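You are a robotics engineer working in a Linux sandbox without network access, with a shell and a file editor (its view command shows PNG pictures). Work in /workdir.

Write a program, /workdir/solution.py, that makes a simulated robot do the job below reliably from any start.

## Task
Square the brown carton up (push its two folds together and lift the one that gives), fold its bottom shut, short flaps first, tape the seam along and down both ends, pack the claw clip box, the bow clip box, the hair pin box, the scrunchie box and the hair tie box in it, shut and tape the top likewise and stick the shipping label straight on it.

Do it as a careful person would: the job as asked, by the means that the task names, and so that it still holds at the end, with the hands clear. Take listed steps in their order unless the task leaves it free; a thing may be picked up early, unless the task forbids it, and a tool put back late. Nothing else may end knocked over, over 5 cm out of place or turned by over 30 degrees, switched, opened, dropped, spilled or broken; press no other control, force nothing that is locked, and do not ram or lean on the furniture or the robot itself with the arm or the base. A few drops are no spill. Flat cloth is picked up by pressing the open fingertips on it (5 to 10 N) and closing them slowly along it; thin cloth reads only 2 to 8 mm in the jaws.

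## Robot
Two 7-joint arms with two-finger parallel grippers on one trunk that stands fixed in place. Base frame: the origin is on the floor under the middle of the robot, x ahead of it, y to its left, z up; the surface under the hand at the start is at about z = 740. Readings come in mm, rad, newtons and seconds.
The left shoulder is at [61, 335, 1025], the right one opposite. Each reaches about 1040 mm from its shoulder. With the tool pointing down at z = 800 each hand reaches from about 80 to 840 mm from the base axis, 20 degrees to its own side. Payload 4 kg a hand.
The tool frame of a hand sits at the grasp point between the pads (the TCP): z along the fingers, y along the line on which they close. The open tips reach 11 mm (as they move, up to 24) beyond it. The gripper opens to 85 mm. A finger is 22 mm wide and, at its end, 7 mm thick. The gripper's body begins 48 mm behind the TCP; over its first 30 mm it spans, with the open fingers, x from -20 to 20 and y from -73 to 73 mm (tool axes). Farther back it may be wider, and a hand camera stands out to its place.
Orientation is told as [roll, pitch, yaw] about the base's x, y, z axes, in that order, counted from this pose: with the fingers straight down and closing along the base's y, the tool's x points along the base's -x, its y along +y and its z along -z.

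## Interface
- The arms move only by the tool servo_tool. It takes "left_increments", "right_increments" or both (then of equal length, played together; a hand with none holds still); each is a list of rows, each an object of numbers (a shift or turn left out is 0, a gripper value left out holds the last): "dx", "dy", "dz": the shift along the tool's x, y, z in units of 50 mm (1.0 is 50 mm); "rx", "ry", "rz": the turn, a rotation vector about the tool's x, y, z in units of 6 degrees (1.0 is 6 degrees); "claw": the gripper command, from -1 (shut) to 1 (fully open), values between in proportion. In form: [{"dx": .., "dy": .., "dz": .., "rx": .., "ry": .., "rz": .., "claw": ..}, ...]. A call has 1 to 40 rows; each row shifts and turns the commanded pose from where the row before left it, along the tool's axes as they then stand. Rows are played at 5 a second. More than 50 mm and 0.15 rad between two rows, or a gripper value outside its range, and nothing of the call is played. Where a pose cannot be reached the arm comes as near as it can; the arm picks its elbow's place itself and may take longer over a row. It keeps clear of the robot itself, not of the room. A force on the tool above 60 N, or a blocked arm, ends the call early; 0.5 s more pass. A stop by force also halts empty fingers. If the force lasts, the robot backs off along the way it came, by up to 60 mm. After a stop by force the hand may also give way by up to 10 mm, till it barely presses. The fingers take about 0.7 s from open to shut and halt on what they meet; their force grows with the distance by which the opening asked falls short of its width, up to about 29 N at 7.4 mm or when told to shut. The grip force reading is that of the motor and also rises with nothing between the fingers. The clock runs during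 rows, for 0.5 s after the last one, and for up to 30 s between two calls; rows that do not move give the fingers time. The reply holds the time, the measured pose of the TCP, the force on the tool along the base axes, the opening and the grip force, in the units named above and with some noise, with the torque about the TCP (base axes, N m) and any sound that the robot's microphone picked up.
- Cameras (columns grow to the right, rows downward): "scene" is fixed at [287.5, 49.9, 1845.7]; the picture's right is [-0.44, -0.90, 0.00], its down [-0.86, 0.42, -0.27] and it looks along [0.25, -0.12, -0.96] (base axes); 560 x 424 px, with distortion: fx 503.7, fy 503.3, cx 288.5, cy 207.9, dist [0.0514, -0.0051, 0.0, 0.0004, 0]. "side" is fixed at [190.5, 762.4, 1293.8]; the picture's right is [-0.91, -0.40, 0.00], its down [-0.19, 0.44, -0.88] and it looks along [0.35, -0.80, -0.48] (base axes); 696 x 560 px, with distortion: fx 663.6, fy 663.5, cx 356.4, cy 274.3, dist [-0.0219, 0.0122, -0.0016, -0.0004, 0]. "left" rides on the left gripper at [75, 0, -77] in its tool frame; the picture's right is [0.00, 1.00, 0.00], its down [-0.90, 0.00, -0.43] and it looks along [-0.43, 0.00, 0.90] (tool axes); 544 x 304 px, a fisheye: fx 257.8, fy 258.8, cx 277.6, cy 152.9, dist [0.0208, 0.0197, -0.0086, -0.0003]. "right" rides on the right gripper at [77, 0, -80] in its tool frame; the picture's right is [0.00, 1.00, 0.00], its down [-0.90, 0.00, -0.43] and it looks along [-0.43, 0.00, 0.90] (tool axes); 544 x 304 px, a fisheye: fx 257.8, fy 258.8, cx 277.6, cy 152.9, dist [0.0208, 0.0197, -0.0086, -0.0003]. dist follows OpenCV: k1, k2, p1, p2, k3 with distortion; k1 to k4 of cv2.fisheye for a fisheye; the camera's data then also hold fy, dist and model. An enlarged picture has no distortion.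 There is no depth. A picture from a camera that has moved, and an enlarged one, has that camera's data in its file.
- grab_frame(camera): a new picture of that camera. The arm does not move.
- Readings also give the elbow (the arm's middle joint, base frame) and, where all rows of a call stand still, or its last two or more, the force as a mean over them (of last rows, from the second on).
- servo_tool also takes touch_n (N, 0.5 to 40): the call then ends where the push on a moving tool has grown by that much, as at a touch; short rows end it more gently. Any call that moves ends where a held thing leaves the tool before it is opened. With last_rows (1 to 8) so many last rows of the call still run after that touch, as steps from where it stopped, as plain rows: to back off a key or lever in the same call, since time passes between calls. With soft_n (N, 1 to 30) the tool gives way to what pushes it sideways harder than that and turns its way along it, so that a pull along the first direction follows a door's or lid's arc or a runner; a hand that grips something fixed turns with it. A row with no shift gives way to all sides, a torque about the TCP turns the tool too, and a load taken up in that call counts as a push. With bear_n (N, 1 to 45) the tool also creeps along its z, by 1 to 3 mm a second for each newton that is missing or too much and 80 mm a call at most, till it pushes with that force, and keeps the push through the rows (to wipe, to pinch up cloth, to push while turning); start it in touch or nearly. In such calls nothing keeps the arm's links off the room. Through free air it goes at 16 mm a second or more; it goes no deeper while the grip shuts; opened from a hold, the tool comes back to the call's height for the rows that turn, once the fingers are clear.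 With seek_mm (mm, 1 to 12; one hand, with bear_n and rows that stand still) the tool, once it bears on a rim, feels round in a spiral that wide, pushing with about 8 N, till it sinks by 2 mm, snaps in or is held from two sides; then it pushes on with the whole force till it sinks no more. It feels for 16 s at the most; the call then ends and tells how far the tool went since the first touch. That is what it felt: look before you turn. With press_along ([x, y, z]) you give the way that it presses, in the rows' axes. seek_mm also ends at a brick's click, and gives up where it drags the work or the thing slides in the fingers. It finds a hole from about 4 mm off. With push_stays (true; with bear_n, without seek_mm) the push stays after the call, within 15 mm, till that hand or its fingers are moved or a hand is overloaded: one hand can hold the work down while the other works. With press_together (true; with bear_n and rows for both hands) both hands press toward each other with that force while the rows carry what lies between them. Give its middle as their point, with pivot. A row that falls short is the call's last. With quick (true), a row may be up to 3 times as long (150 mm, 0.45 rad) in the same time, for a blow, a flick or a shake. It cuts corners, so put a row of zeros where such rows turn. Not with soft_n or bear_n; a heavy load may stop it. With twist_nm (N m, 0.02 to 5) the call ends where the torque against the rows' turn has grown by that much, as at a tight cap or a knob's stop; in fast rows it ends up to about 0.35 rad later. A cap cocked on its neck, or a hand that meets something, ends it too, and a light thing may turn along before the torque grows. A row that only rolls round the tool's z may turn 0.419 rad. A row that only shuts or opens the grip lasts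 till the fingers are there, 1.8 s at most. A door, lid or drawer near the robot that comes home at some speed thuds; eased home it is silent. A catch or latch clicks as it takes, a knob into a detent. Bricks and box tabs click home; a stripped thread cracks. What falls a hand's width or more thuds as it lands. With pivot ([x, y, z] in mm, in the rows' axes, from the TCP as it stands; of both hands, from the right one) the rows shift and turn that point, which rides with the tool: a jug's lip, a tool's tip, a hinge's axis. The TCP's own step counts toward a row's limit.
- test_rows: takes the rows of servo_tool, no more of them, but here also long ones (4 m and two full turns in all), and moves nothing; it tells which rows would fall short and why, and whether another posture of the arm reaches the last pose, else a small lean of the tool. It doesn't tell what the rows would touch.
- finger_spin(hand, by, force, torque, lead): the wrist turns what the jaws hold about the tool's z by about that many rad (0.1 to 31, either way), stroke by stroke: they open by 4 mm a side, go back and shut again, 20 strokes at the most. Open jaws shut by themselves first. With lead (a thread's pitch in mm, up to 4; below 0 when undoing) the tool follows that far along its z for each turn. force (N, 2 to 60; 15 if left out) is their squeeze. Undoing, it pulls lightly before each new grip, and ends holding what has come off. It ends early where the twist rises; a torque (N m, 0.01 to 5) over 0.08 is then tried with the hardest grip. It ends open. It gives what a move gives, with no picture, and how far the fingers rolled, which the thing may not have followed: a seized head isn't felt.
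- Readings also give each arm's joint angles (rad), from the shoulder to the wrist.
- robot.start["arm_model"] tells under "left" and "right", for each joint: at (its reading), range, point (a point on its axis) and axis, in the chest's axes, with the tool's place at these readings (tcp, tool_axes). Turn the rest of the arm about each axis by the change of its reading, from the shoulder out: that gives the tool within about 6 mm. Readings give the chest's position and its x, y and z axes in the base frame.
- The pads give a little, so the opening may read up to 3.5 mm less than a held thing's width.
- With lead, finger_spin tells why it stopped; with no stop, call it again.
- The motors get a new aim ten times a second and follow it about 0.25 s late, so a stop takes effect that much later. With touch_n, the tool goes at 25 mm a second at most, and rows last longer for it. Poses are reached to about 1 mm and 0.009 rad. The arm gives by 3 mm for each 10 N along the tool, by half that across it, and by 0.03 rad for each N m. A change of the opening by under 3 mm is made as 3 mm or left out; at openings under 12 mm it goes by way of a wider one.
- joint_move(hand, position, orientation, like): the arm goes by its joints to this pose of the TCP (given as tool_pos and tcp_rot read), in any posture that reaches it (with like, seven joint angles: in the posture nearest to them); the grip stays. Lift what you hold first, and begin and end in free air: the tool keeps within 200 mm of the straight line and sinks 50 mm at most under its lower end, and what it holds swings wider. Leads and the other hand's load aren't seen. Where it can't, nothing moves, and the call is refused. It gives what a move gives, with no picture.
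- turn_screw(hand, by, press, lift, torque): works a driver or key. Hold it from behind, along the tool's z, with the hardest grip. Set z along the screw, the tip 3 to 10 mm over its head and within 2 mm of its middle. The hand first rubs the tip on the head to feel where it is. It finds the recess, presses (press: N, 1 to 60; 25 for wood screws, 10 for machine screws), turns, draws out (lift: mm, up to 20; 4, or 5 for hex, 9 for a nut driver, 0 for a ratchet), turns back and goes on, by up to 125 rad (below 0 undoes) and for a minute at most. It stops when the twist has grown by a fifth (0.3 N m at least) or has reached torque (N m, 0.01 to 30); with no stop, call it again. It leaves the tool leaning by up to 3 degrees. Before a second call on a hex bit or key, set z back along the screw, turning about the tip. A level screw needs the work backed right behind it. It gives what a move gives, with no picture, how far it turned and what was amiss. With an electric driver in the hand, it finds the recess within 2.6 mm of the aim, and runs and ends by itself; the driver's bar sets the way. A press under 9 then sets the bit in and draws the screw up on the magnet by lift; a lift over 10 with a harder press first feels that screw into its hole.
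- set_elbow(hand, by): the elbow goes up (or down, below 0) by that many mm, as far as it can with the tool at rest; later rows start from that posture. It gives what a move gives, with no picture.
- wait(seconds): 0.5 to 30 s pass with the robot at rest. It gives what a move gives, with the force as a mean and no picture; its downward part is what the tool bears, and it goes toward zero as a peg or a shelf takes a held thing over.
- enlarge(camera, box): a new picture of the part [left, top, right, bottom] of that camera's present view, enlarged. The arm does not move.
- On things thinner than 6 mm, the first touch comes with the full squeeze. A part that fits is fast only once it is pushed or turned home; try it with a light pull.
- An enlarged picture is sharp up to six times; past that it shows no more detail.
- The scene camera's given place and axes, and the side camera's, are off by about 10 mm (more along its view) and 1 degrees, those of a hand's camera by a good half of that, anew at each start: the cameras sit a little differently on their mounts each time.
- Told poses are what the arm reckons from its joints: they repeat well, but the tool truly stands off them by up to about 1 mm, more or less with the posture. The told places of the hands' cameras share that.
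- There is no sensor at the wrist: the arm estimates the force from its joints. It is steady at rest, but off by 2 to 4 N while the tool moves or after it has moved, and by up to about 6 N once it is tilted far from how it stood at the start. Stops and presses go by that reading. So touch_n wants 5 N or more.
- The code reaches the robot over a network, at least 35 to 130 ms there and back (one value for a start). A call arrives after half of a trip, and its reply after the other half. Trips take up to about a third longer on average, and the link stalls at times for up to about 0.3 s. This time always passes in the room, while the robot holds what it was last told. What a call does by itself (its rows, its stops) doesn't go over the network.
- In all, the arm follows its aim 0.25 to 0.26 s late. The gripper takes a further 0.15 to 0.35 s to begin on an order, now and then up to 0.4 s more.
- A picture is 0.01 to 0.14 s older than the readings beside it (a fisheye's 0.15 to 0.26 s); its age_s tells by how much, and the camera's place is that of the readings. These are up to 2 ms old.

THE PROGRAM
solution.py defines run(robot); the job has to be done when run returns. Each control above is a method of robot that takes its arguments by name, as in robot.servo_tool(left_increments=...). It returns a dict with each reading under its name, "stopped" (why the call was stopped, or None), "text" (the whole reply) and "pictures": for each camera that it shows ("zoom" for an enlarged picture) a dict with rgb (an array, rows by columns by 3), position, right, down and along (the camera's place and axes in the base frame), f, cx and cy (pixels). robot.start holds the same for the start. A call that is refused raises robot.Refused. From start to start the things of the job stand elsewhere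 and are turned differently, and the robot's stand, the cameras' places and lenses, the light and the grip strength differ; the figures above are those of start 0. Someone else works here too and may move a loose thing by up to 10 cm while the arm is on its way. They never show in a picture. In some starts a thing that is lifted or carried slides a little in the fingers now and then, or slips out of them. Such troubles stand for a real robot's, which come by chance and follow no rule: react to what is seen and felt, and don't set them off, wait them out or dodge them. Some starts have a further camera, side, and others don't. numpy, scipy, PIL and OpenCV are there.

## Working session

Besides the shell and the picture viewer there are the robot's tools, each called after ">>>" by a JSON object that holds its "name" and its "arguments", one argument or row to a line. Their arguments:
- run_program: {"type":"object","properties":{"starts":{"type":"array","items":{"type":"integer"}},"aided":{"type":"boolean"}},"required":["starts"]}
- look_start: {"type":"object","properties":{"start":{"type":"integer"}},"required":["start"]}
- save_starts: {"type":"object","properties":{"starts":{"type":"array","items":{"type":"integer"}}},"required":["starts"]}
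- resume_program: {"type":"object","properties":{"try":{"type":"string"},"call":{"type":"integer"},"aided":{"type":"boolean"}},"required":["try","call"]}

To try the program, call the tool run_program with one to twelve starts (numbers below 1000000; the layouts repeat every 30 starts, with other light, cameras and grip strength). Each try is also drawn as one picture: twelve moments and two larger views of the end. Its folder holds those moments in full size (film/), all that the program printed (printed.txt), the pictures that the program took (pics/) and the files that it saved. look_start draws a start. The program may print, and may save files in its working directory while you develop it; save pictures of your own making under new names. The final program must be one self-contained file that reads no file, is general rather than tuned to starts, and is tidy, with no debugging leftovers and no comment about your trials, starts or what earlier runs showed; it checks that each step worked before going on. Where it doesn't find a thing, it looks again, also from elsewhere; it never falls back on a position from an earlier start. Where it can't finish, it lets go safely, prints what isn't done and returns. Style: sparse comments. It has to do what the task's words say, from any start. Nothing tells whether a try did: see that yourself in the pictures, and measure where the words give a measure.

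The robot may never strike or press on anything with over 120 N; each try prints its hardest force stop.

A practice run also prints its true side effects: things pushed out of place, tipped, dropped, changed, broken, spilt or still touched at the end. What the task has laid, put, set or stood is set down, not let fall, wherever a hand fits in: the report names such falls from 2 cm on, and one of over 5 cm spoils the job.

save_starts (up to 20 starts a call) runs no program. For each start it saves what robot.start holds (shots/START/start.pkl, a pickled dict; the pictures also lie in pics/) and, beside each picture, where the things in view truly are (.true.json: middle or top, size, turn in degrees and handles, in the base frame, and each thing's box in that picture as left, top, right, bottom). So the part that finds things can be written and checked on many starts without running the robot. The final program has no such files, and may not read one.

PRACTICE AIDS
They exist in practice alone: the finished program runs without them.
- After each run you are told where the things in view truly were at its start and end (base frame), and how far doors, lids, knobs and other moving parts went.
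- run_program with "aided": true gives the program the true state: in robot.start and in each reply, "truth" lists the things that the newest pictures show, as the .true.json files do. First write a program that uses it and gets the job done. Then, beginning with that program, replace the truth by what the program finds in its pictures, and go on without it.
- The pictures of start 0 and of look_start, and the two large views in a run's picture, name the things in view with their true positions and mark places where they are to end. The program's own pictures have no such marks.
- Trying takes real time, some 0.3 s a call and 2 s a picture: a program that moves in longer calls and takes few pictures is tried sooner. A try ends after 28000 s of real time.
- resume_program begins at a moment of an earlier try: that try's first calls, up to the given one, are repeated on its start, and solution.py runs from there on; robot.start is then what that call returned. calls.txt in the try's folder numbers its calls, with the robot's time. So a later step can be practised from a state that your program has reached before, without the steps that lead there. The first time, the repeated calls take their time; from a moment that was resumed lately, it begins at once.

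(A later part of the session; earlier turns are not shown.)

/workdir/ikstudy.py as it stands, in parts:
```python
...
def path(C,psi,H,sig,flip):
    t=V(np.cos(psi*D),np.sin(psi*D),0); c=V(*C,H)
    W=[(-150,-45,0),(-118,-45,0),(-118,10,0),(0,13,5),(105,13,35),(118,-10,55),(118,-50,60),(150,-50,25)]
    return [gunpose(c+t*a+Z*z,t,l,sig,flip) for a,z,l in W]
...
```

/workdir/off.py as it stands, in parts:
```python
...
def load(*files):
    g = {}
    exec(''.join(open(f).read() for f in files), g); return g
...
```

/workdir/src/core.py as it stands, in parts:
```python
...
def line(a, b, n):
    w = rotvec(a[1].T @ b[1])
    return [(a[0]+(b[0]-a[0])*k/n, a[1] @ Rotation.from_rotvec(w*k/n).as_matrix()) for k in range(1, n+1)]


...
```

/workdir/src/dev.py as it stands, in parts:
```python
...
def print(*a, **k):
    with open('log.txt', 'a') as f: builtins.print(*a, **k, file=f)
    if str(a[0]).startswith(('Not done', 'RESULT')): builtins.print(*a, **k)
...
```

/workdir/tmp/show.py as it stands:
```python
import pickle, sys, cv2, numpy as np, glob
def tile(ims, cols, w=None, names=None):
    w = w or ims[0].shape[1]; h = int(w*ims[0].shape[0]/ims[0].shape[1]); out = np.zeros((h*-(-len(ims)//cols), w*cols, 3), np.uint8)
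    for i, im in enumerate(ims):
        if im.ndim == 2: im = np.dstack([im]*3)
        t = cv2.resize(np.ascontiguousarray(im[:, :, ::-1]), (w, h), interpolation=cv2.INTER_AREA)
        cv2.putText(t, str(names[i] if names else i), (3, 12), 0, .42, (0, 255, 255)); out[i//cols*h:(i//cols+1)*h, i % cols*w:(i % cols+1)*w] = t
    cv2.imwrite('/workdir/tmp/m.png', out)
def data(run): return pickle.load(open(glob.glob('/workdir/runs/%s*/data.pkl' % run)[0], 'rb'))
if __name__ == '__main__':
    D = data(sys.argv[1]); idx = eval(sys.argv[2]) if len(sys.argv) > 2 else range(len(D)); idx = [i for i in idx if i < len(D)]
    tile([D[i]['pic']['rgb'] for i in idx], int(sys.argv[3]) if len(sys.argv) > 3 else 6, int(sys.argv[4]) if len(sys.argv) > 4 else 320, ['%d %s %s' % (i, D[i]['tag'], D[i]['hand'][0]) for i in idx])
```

```bash
cd /workdir && python3 - <<'EOF'
import sys; sys.path.insert(0,'tmp')
from show import *
D=data('059_start41'); print(len(D))
print(' '.join('%d:%s%s'%(i,d['tag'][4:] if d['tag']!='survey' else 'sv',d['hand'][0]) for i,d in enumerate(D)))
EOF
python3 tmp/show.py 059_start41 "range(0,30)" 5 380
```

```text
101
0:svl 1:svl 2:svl 3:svl 4:svl 5:svl 6:svr 7:svr 8:svr 9:svr 10:svr 11:svr 12:flatl 13:nearl 14:nearr 15:lyingl 16:lyingl 17:nearl 18:nearr 19:cartonl 20:nearl 21:nearr 22:cartonl 23:nearl 24:nearr 25:cartonl 26:cartonl 27:nearl 28:nearr 29:cartonl 30:nearl 31:nearr 32:cartonl 33:nearr 34:gunl 35:nearl 36:nearl 37:gripl 38:cartonl 39:taper 40:tapel 41:nearl 42:nearr 43:cartonl 44:nearl 45:nearr 46:cartonl 47:nearl 48:nearr 49:cartonl 50:nearl 51:nearr 52:cartonl 53:cartonl 54:nearl 55:nearr 56:cartonr 57:boxr 58:nearr 59:nearr 60:nearr 61:cartonr 62:boxr 63:nearr 64:nearr 65:nearr 66:cartonr 67:boxr 68:nearr 69:nearr 70:nearr 71:cartonr 72:boxr 73:nearr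 74:nearr 75:nearr 76:cartonr 77:boxr 78:nearr 79:nearr 80:nearr 81:cartonl 82:nearl 83:nearr 84:cartonl 85:nearl 86:nearr 87:cartonl 88:nearr 89:gunl 90:nearl 91:nearl 92:gripl 93:cartonl 94:taper 95:tapel 96:labell 97:nearl 98:nearl 99:nearl 100:cartonl
```

View /workdir/tmp/m.png

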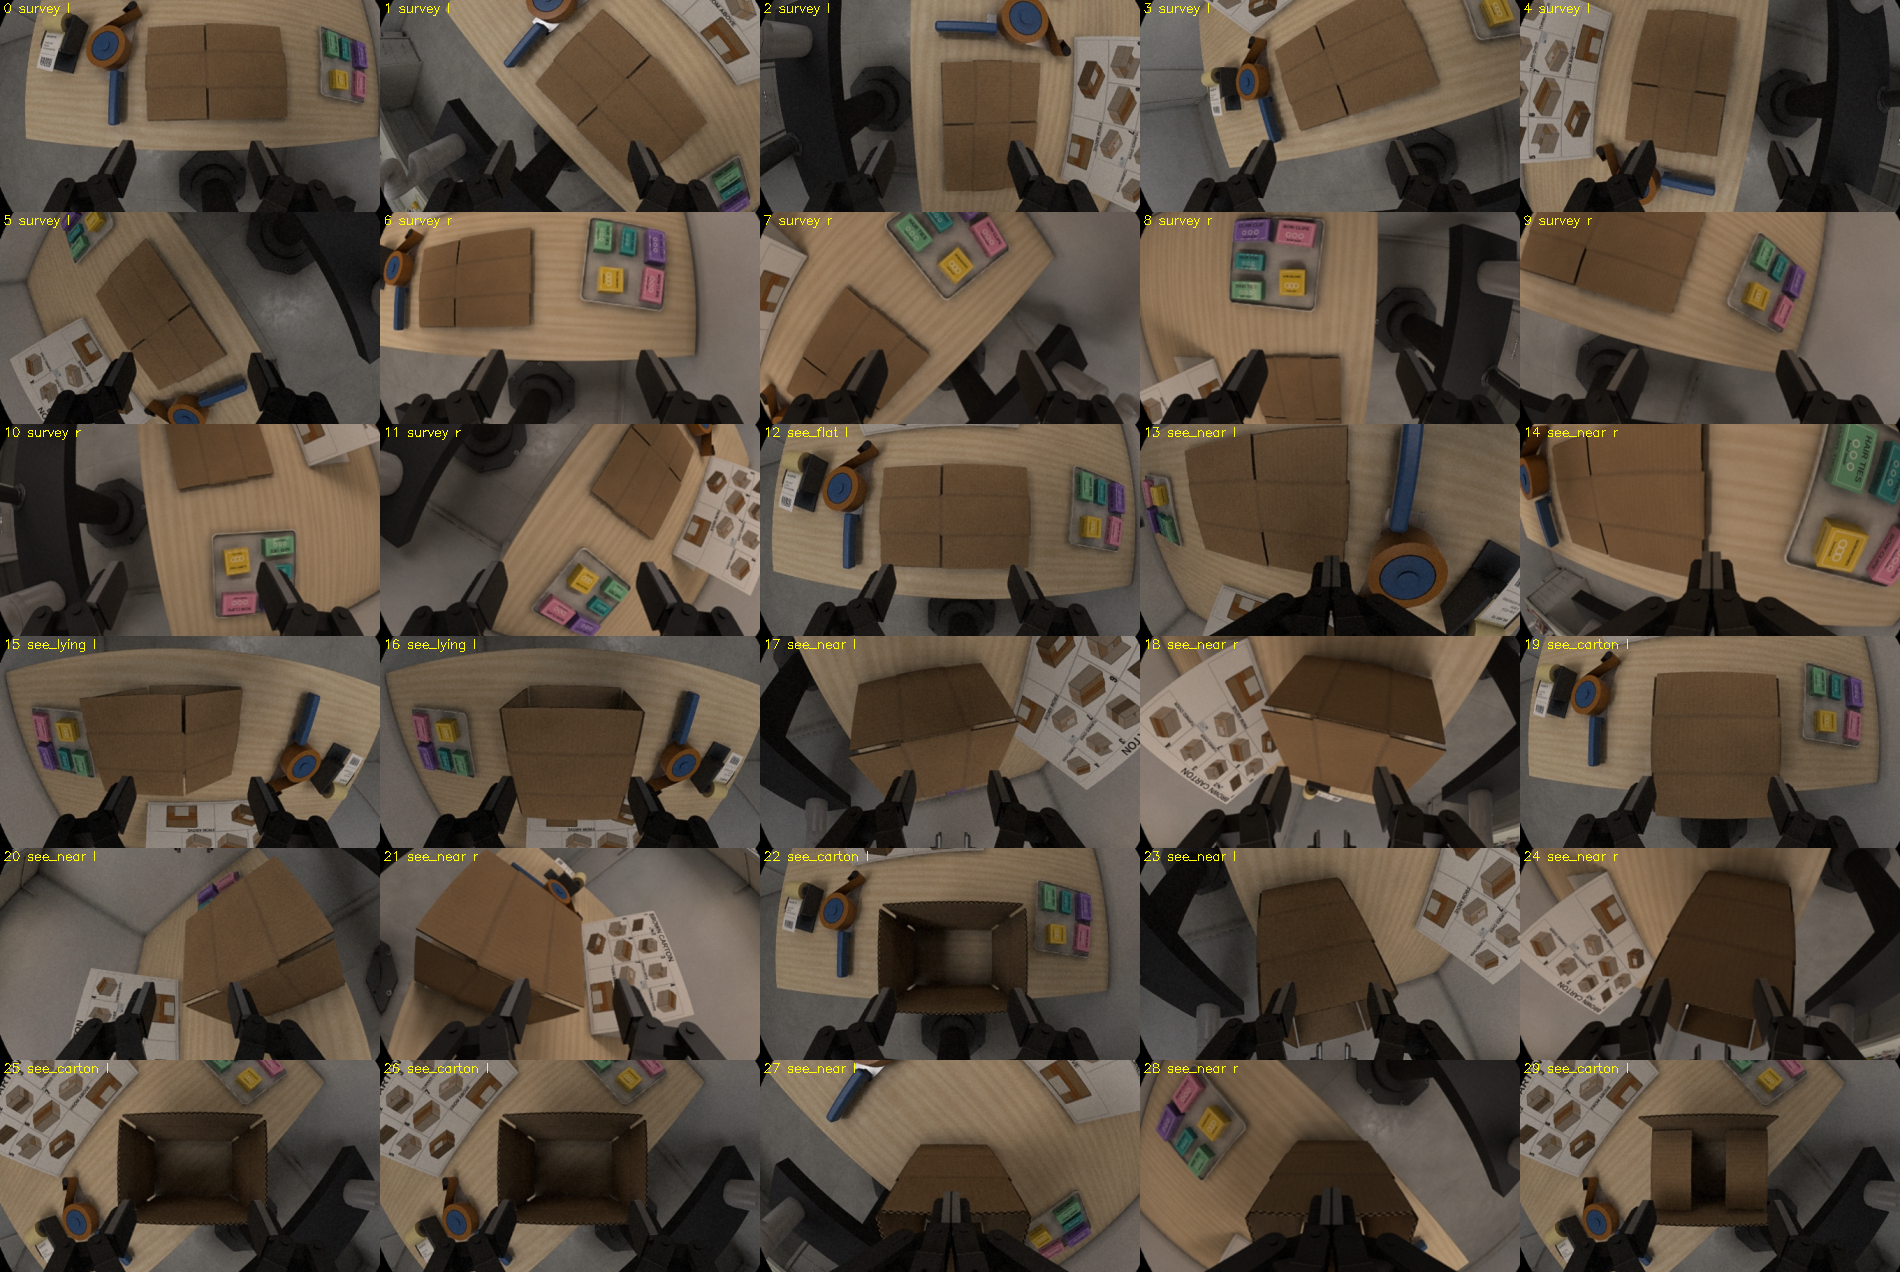

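```bash
cd /workdir && python3 tmp/show.py 059_start41 "[32,33,34,35,36,37,38,39,40,43,46,49,52,56,57,58,59,60,80,81,84,87,93,94,95,96,97,98,99,100]" 5 380
```

```text
(no output)
```

View /workdir/tmp/m.png

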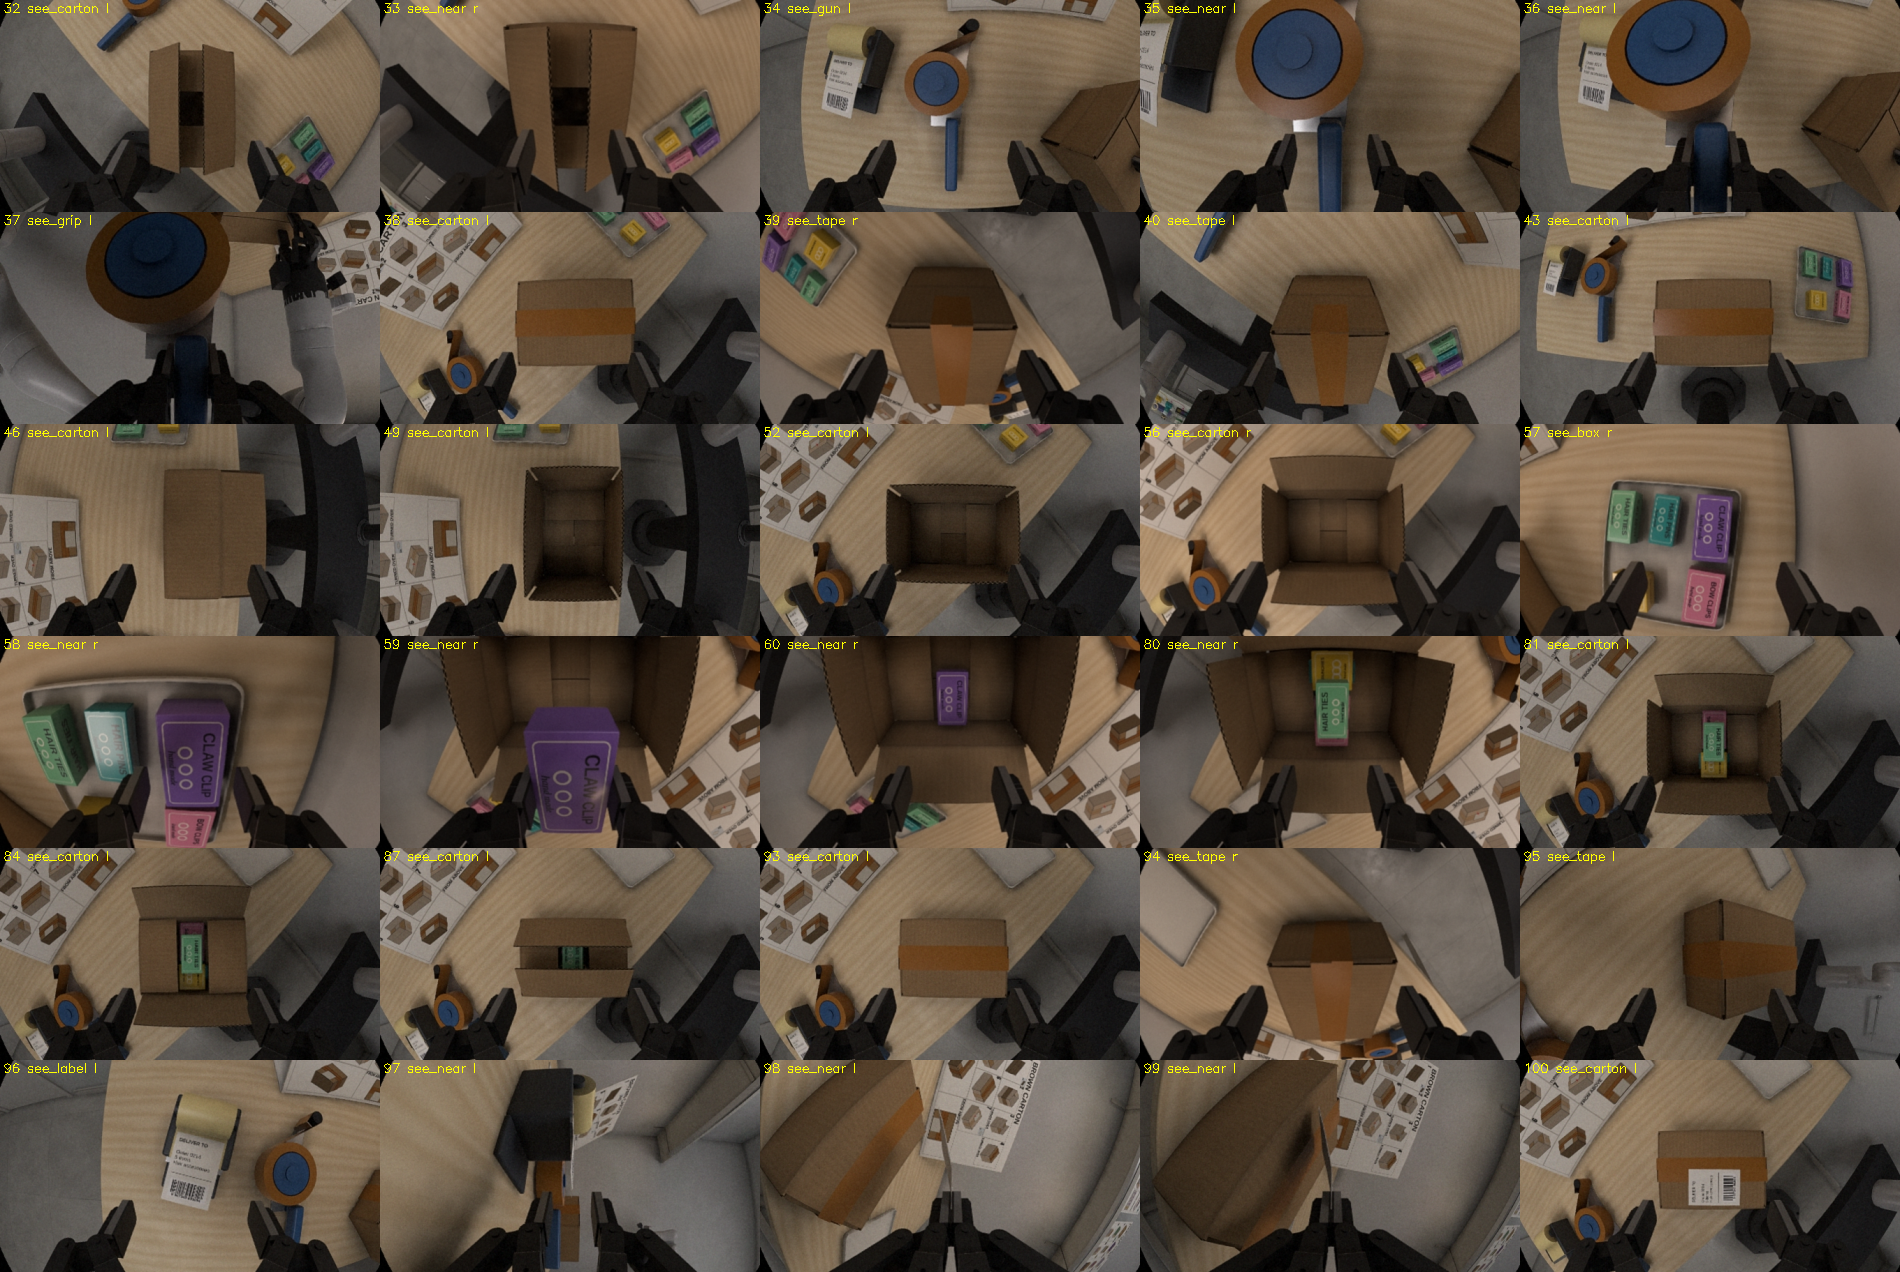

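```bash
cd /workdir && cat > tmp/col.py <<'EOF'
import sys; sys.path.insert(0,'tmp')
from show import *
ims=[]
for run,idx in (('059_start41',(12,22,39,57)),('059_start33',(12,20,22,26)),('059_start58',(12,14,23,30)),('056_start61',(12,15,20,30))):
    D=data(run)
    for i in idx:
        rgb=cv2.GaussianBlur(D[i]['pic']['rgb'].astype(np.float32),(0,0),.8); L=np.log(rgb+3)
        s=L[...,0]-L[...,2]; h=L[...,1]-.5*(L[...,0]+L[...,2])
        ims.append(np.hstack([D[i]['pic']['rgb'],cv2.applyColorMap(np.uint8(np.clip(s/1.2*255,0,255)),cv2.COLORMAP_TURBO)[:,:,::-1]]))
tile(ims,2,950)
EOF
python3 tmp/col.py
```

```text
Traceback (most recent call last):
  File "/workdir/tmp/col.py", line 7, in <module>
    rgb=cv2.GaussianBlur(D[i]['pic']['rgb'].astype(np.float32),(0,0),.8); L=np.log(rgb+3)
                         ~^^^
IndexError: list index out of range
```

View /workdir/tmp/m.png

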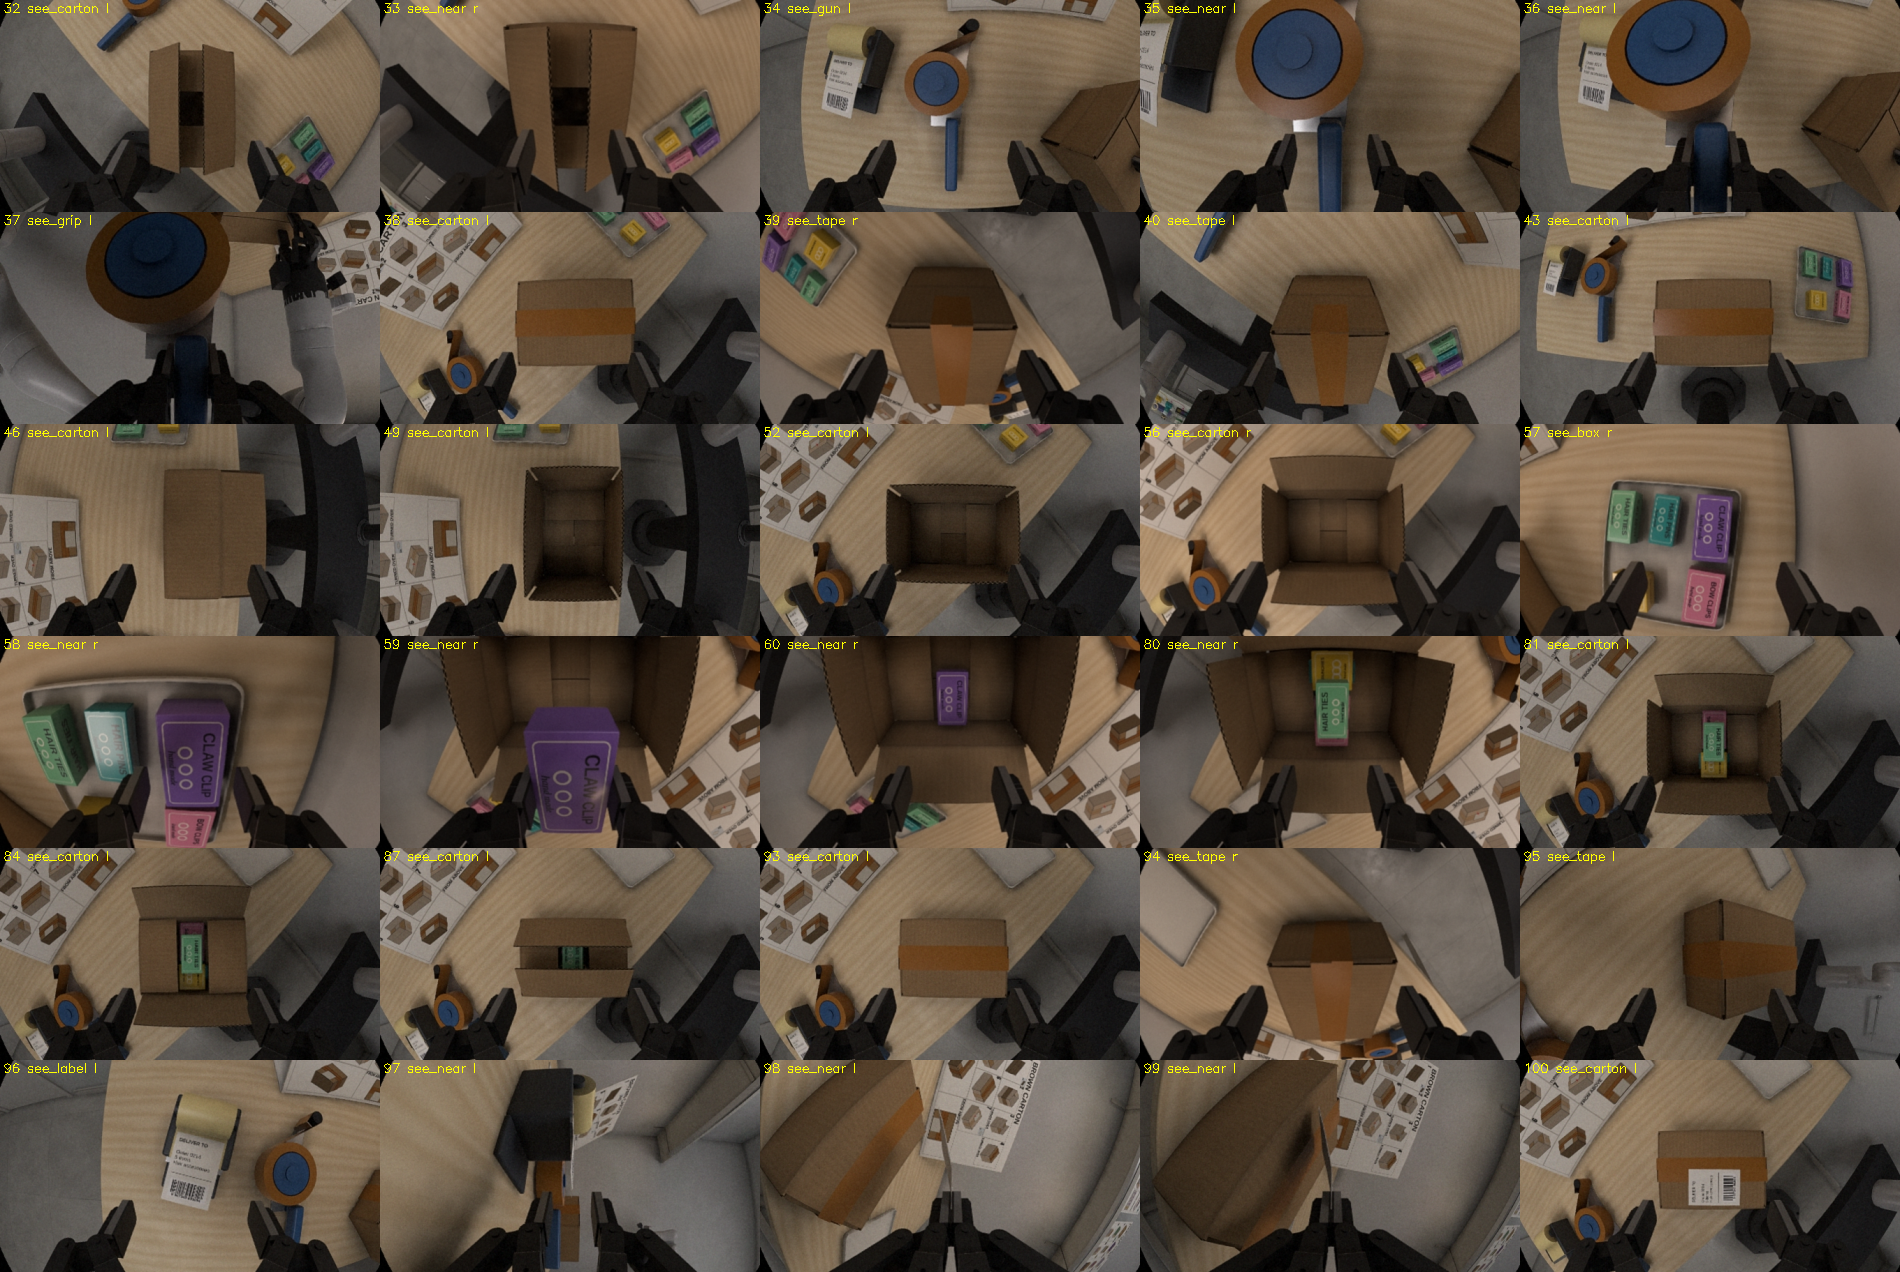

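```bash
cd /workdir && cat > tmp/col.py <<'EOF'
import sys; sys.path.insert(0,'tmp')
from show import *
import glob
for f in sorted(glob.glob('runs/05[5-9]*/data.pkl')): print(f[5:16], len(pickle.load(open(f,'rb'))), end='; ')
ims=[]
for run,idx in (('059_start41',(12,39,57)),('059_start33',(12,22,26)),('059_start58',(12,23,30)),('056_start61',(12,15,20))):
    D=data(run)
    for i in idx:
        i=min(i,len(D)-1)
        rgb=cv2.GaussianBlur(D[i]['pic']['rgb'].astype(np.float32),(0,0),.8); L=np.log(rgb+3)
        s=L[...,0]-L[...,2]; h=L[...,1]-.5*(L[...,0]+L[...,2])
        ims.append(np.hstack([D[i]['pic']['rgb'],cv2.applyColorMap(np.uint8(np.clip(s/1.2*255,0,255)),cv2.COLORMAP_TURBO)[:,:,::-1]]))
tile(ims,2,900)
EOF
python3 tmp/col.py
```

```text
055_start0/ 49; 056_start61 26; 056_start62 19; 056_start64 12; 056_start67 52; 059_start31 32; 059_start32 24; 059_start33 91; 059_start38 21; 059_start41 101; 059_start45 45; 059_start51 88; 059_start58 70; 
```

View /workdir/tmp/m.png

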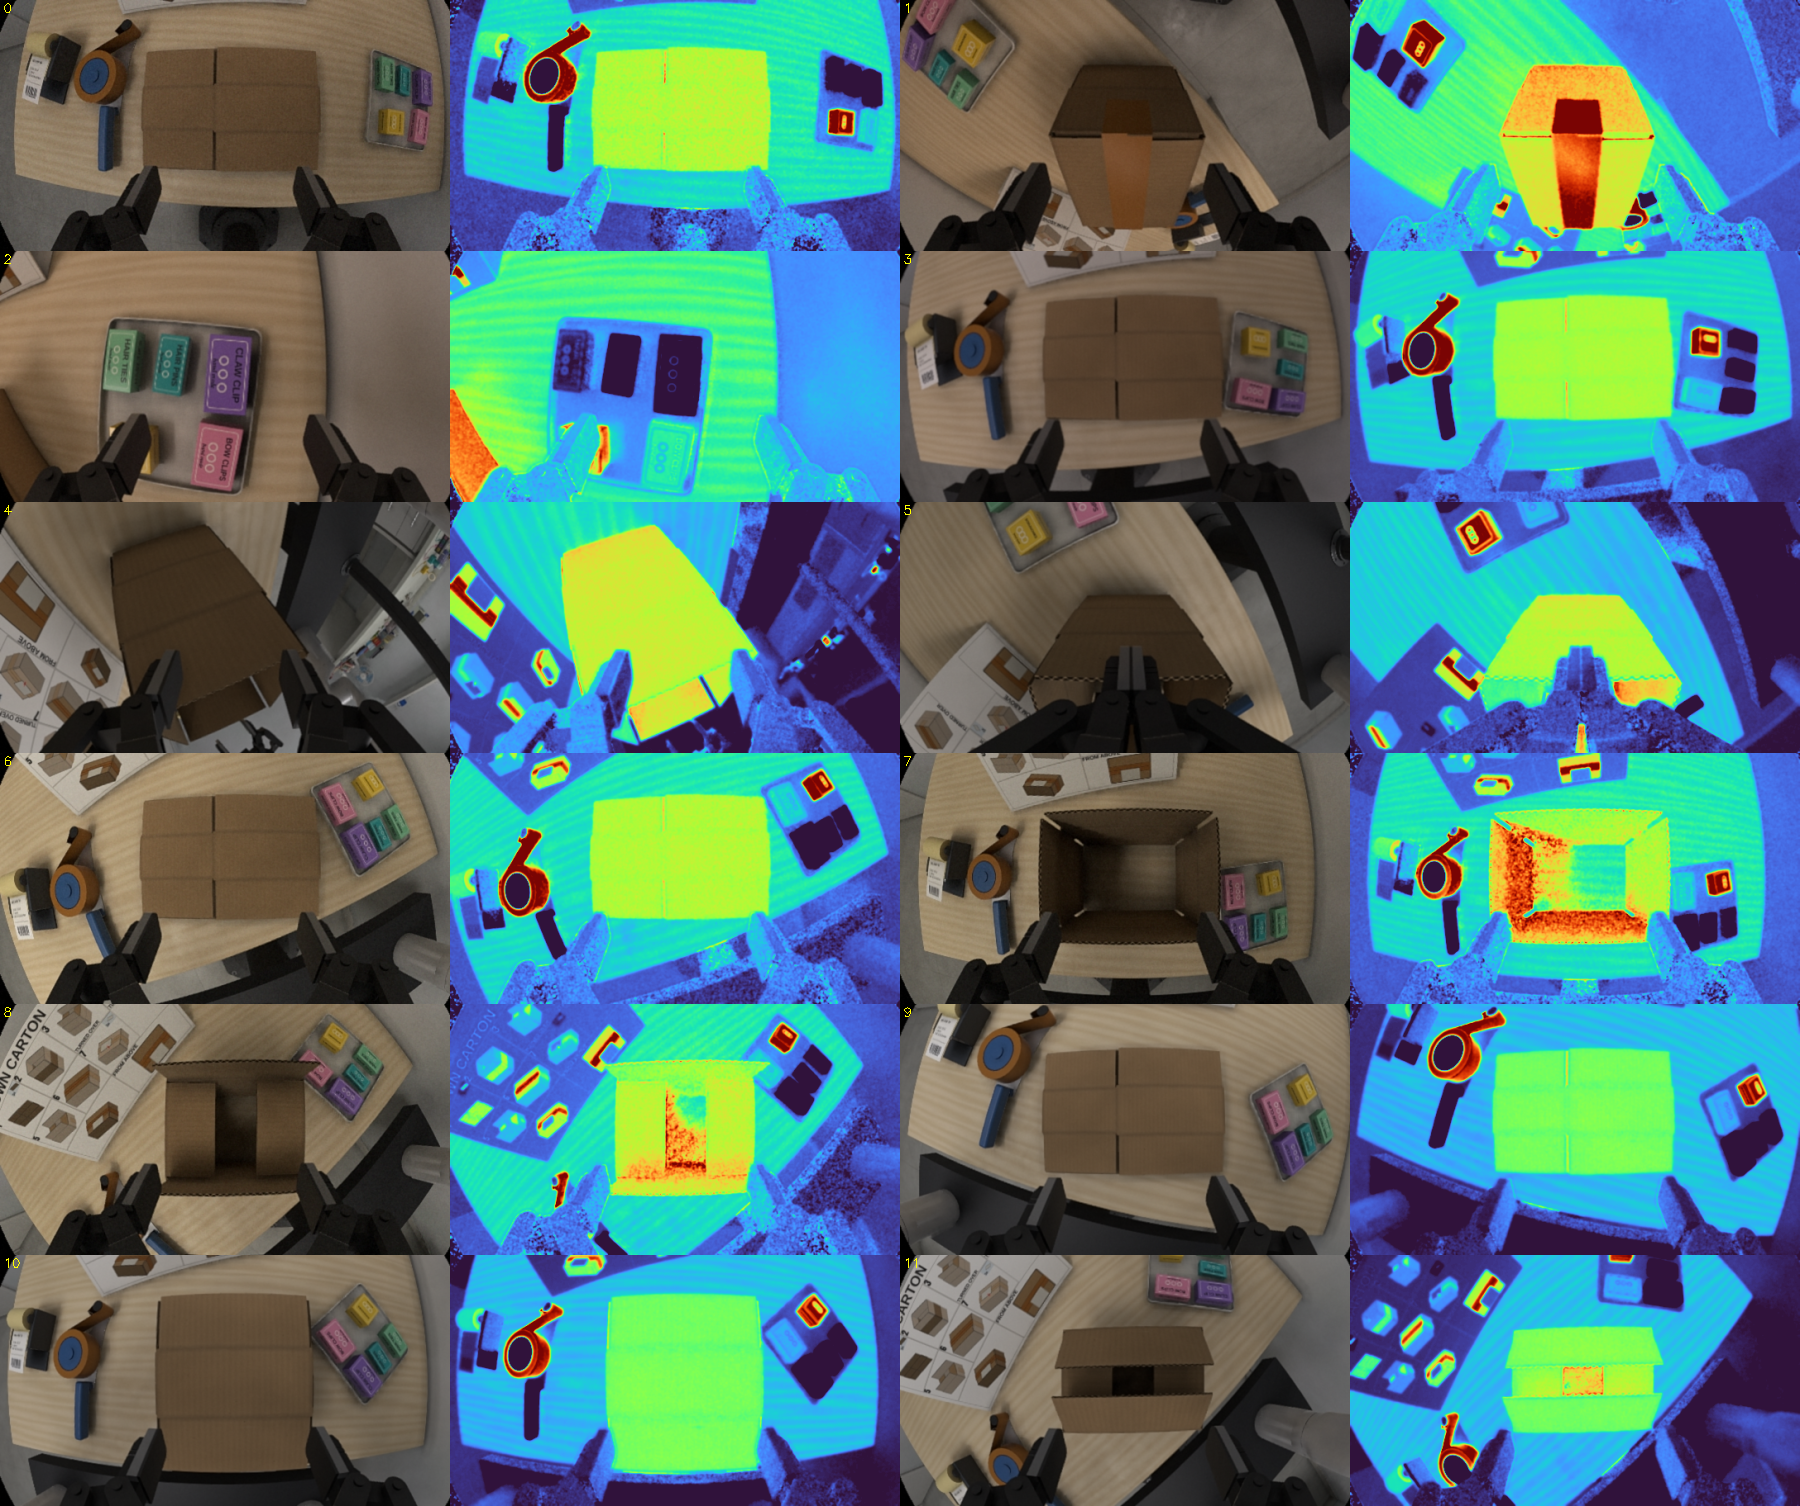

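```bash
cd /workdir && python3 - <<'EOF'
import sys; sys.path.insert(0,'tmp')
from show import *
ims=[]
for k in range(0,60):
    s=pickle.load(open(f'shots/{k}/start.pkl','rb')); ims.append(s['pictures']['right']['rgb'])
tile(ims,10,190)
print({k:v for k,v in s['pictures']['right'].items() if k!='rgb'})
D=data('059_start41'); 
for n,t in D[60]['truth'].items(): print(n,{k:v for k,v in t.items() if k not in('name','box')})
EOF
```

```text
{'position': array([ 434.1, -362.3, 1078. ]), 'right': array([ 0.0014,  1.    , -0.0022]), 'down': array([ 9.025e-01, -3.000e-04,  4.307e-01]), 'along': array([ 0.4307, -0.0026, -0.9025]), 'f': 257.8, 'cx': 277.6, 'cy': 152.9, 'fy': 258.8, 'dist': array([ 0.0208,  0.0197, -0.0086, -0.0003]), 'model': 'fisheye', 'age_s': 0.212}
brown carton {'centre': [573.0, -53.0, 787.0], 'size': [210.0, 91.0, 4.0], 'yaw': -136.0, 'tilt': 90, 'foot_top_z': [742.0, 833.0]}
claw clip box {'centre': [539.0, -17.0, 761.0], 'size': [85.0, 46.0, 34.0], 'yaw': -46.0, 'tilt': 0, 'foot_top_z': [744.0, 778.0]}
brown carton inside {'top': [520.0, 3.0, 748.0], 'size': [198.0, 138.0], 'yaw': -136.0}
bow clip box {'centre': [576.0, -398.0, 757.0], 'size': [80.0, 50.0, 26.0], 'yaw': 170.0, 'tilt': 0, 'foot_top_z': [744.0, 770.0]}
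hair pin box {'centre': [685.0, -345.0, 754.0], 'size': [70.0, 36.0, 20.0], 'yaw': 171.0, 'tilt': 0, 'foot_top_z': [744.0, 764.0]}
scrunchie box {'centre': [583.0, -294.0, 761.0], 'size': [54.0, 54.0, 34.0], 'yaw': 177.0, 'tilt': 0, 'foot_top_z': [744.0, 778.0]}
hair tie box {'centre': [691.0, -281.0, 758.0], 'size': [75.0, 40.0, 28.0], 'yaw': 174.0, 'tilt': 0, 'foot_top_z': [744.0, 772.0]}
shipping label {'centre': [651.0, 509.0, 815.0], 'size': [70.0, 100.0, 0.0], 'yaw': -104.0, 'tilt': 0, 'foot_top_z': [813.0, 816.0]}
brown carton left bottom flap {'centre': [569.0, 49.0, 746.0], 'handles': [[531.0, 45.0, 746.0]], 'moves': 'turns', 'axis': [-0.71, 0.7, 0.0], 'pivot': [596.0, 76.0, 746.0], 'now': 89.9, 'shut_open': [90.0, 0.0]}
brown carton front bottom flap {'centre': [547.0, -25.0, 742.0], 'handles': [[551.0, 20.0, 742.0]], 'moves': 'turns', 'axis': [0.72, 0.69, 0.0], 'pivot': [573.0, -53.0, 742.0], 'now': 90.2, 'shut_open': [90.0, 0.0]}
brown carton left wall {'centre': [596.0, 76.0, 787.0], 'moves': 'turns', 'axis': [0.0, 0.0, -1.0], 'pivot': [541.0, 128.0, 787.0], 'now': 88.8, 'shut_open': [90.0, 0.0]}
brown carton left top flap {'centre': [596.0, 76.0, 867.0], 'handles': [[596.0, 76.0, 897.0]], 'moves': 'turns', 'axis': [0.71, -0.7, 0.0], 'pivot': [596.0, 76.0, 829.0], 'now': 0.0, 'shut_open': [90.0, 0.0]}
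brown carton back bottom flap {'centre': [491.0, 28.0, 742.0], 'handles': [[487.0, -17.0, 742.0]], 'moves': 'turns', 'axis': [-0.72, -0.69, 0.0], 'pivot': [464.0, 56.0, 742.0], 'now': 90.2, 'shut_open': [90.0, 0.0]}
brown carton front top flap {'centre': [587.0, -67.0, 866.0], 'handles': [[598.0, -78.0, 891.0]], 'moves': 'turns', 'axis': [-0.72, -0.69, 0.0], 'pivot': [573.0, -53.0, 833.0], 'now': -31.2, 'shut_open': [90.0, 0.0]}
brown carton back wall {'centre': [464.0, 56.0, 787.0], 'moves': 'turns', 'axis': [0.0, 0.0, -1.0], 'pivot': [390.0, -18.0, 787.0], 'now': 91.2, 'shut_open': [90.0, 0.0]}
blue tape gun {'centre': [613.0, 333.0, 769.0], 'size': [307.0, 125.0, 58.0], 'yaw': -1.0, 'tilt': 0, 'foot_top_z': [740.0, 798.0], 'handles': [[519.0, 317.0, 769.0]]}
brown carton right bottom flap {'centre': [469.0, -46.0, 748.0], 'handles': [[507.0, -41.0, 750.0]], 'moves': 'turns', 'axis': [0.71, -0.7, 0.0], 'pivot': [442.0, -73.0, 746.0], 'now': 93.7, 'shut_open': [90.0, 0.0]}
brown carton right wall {'centre': [442.0, -72.0, 787.0], 'moves': 'turns', 'axis': [0.0, 0.0, -1.0], 'pivot': [496.0, -124.0, 787.0], 'now': 88.8, 'shut_open': [90.0, 0.0]}
brown carton back top flap {'centre': [451.0, 70.0, 866.0], 'handles': [[441.0, 80.0, 892.0]], 'moves': 'turns', 'axis': [0.72, 0.69, 0.0], 'pivot': [464.0, 56.0, 833.0], 'now': -30.1, 'shut_open': [90.0, 0.0]}
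white order tray {'centre': [634.0, -341.0, 747.0], 'size': [215.0, 205.0, 14.0], 'yaw': 173.0, 'tilt': 0, 'foot_top_z': [740.0, 754.0]}
brown carton right top flap {'centre': [442.0, -72.0, 867.0], 'handles': [[442.0, -72.0, 897.0]], 'moves': 'turns', 'axis': [-0.71, 0.7, 0.0], 'pivot': [442.0, -73.0, 829.0], 'now': 0.7, 'shut_open': [90.0, 0.0]}
label feeder {'centre': [684.0, 500.0, 793.0], 'size': [100.0, 150.0, 106.0], 'yaw': -104.0, 'tilt': 0, 'foot_top_z': [740.0, 846.0]}
```

View /workdir/tmp/m.png

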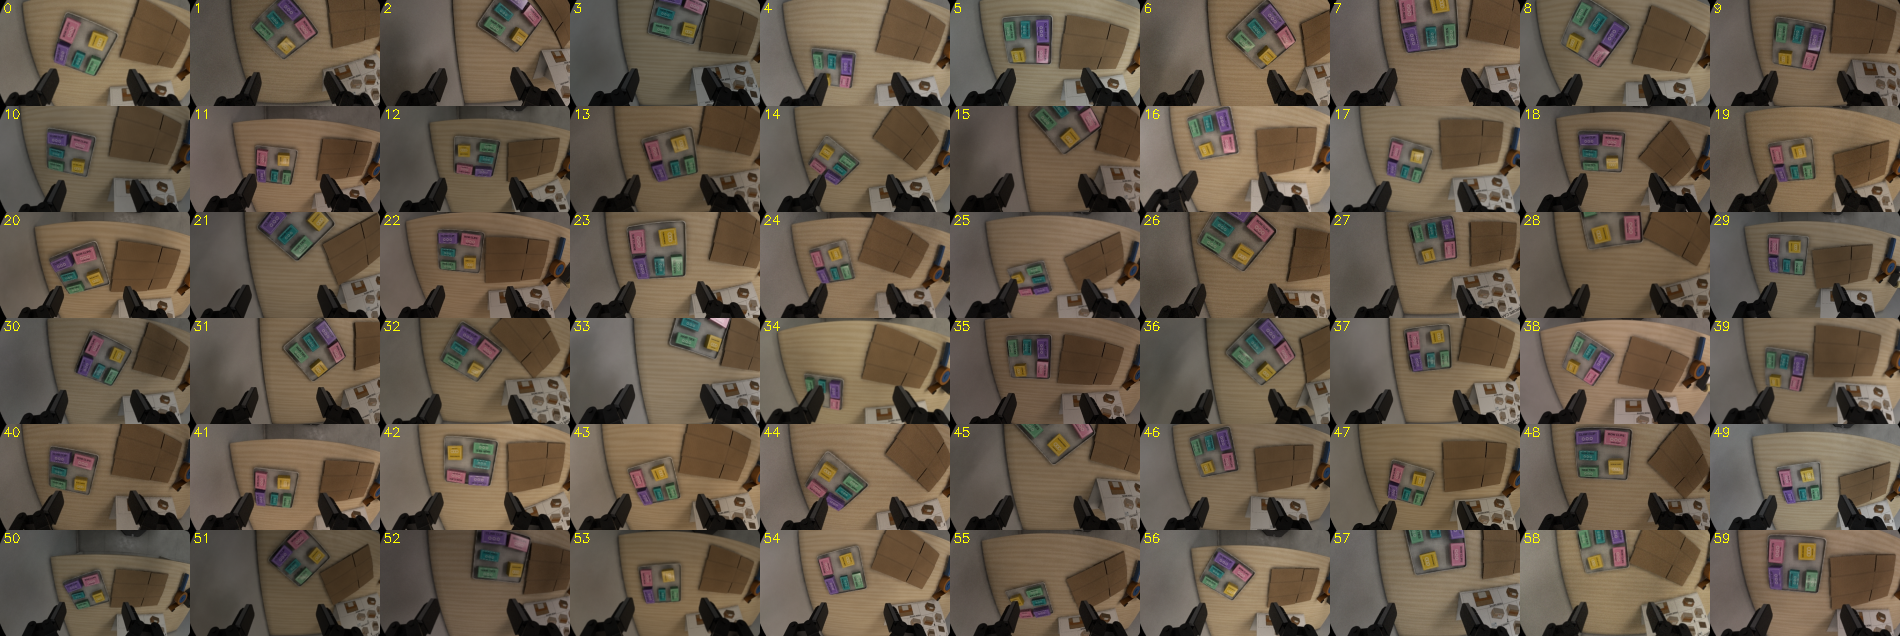

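```bash
cd /workdir && cat > tmp/col2.py <<'EOF'
import sys; sys.path.insert(0,'tmp')
from show import *
def chroma(rgb):
    L=np.log(cv2.GaussianBlur(rgb.astype(np.float32),(0,0),1.)+4)
    return L[...,0]-L[...,2], L[...,1]-.5*(L[...,0]+L[...,2]), L.mean(-1)
H=np.zeros((300,520)); W=[]
for k in range(60):
    st=pickle.load(open(f'shots/{k}/start.pkl','rb'))
    for h in ('left','right'):
        s,g,l=chroma(st['pictures'][h]['rgb']); m=l>np.percentile(l,60)
        w=np.array([np.median(s[m]),np.median(g[m])])
        for _ in range(8):
            n=m&(np.hypot(s-w[0],(g-w[1]))<.07); w=np.array([s[n].mean(),g[n].mean()])
        W.append([*w,np.exp(np.median(l[n]))])
        m=(l>np.median(l[n])-1.2)&(np.hypot(cv2.Sobel(s,-1,1,0),cv2.Sobel(s,-1,0,1))<.25)&(np.hypot(cv2.Sobel(g,-1,1,0),cv2.Sobel(g,-1,0,1))<.2)
        H+=np.histogram2d((g-w[1])[m],(s-w[0])[m],(300,520),((-.7,.8),(-1.3,1.3)))[0]
W=np.array(W); print(np.percentile(W,(0,5,50,95,100),0).round(2))
im=cv2.resize(cv2.applyColorMap(np.uint8(np.log1p(H)/np.log1p(H.max())*255),cv2.COLORMAP_TURBO)[::-1],None,fx=2.5,fy=2.5)
for v in np.arange(-1.2,1.3,.2): x=int((v+1.3)*500); cv2.line(im,(x,0),(x,750),(90,90,90)); cv2.putText(im,'%.1f'%v,(x,745),0,.4,(255,255,255))
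for v in np.arange(-.6,.8,.2): y=int(750-(v+.7)*500); cv2.line(im,(0,y),(1300,y),(90,90,90)); cv2.putText(im,'%.1f'%v,(0,y),0,.4,(255,255,255))
cv2.imwrite('tmp/m.png',im)
EOF
python3 tmp/col2.py
```

```text
[[1.9000e-01 1.0000e-02 8.4540e+01]
 [2.8000e-01 2.0000e-02 9.4680e+01]
 [3.9000e-01 4.0000e-02 1.1682e+02]
 [4.6000e-01 6.0000e-02 1.4245e+02]
 [5.0000e-01 8.0000e-02 1.5399e+02]]
```

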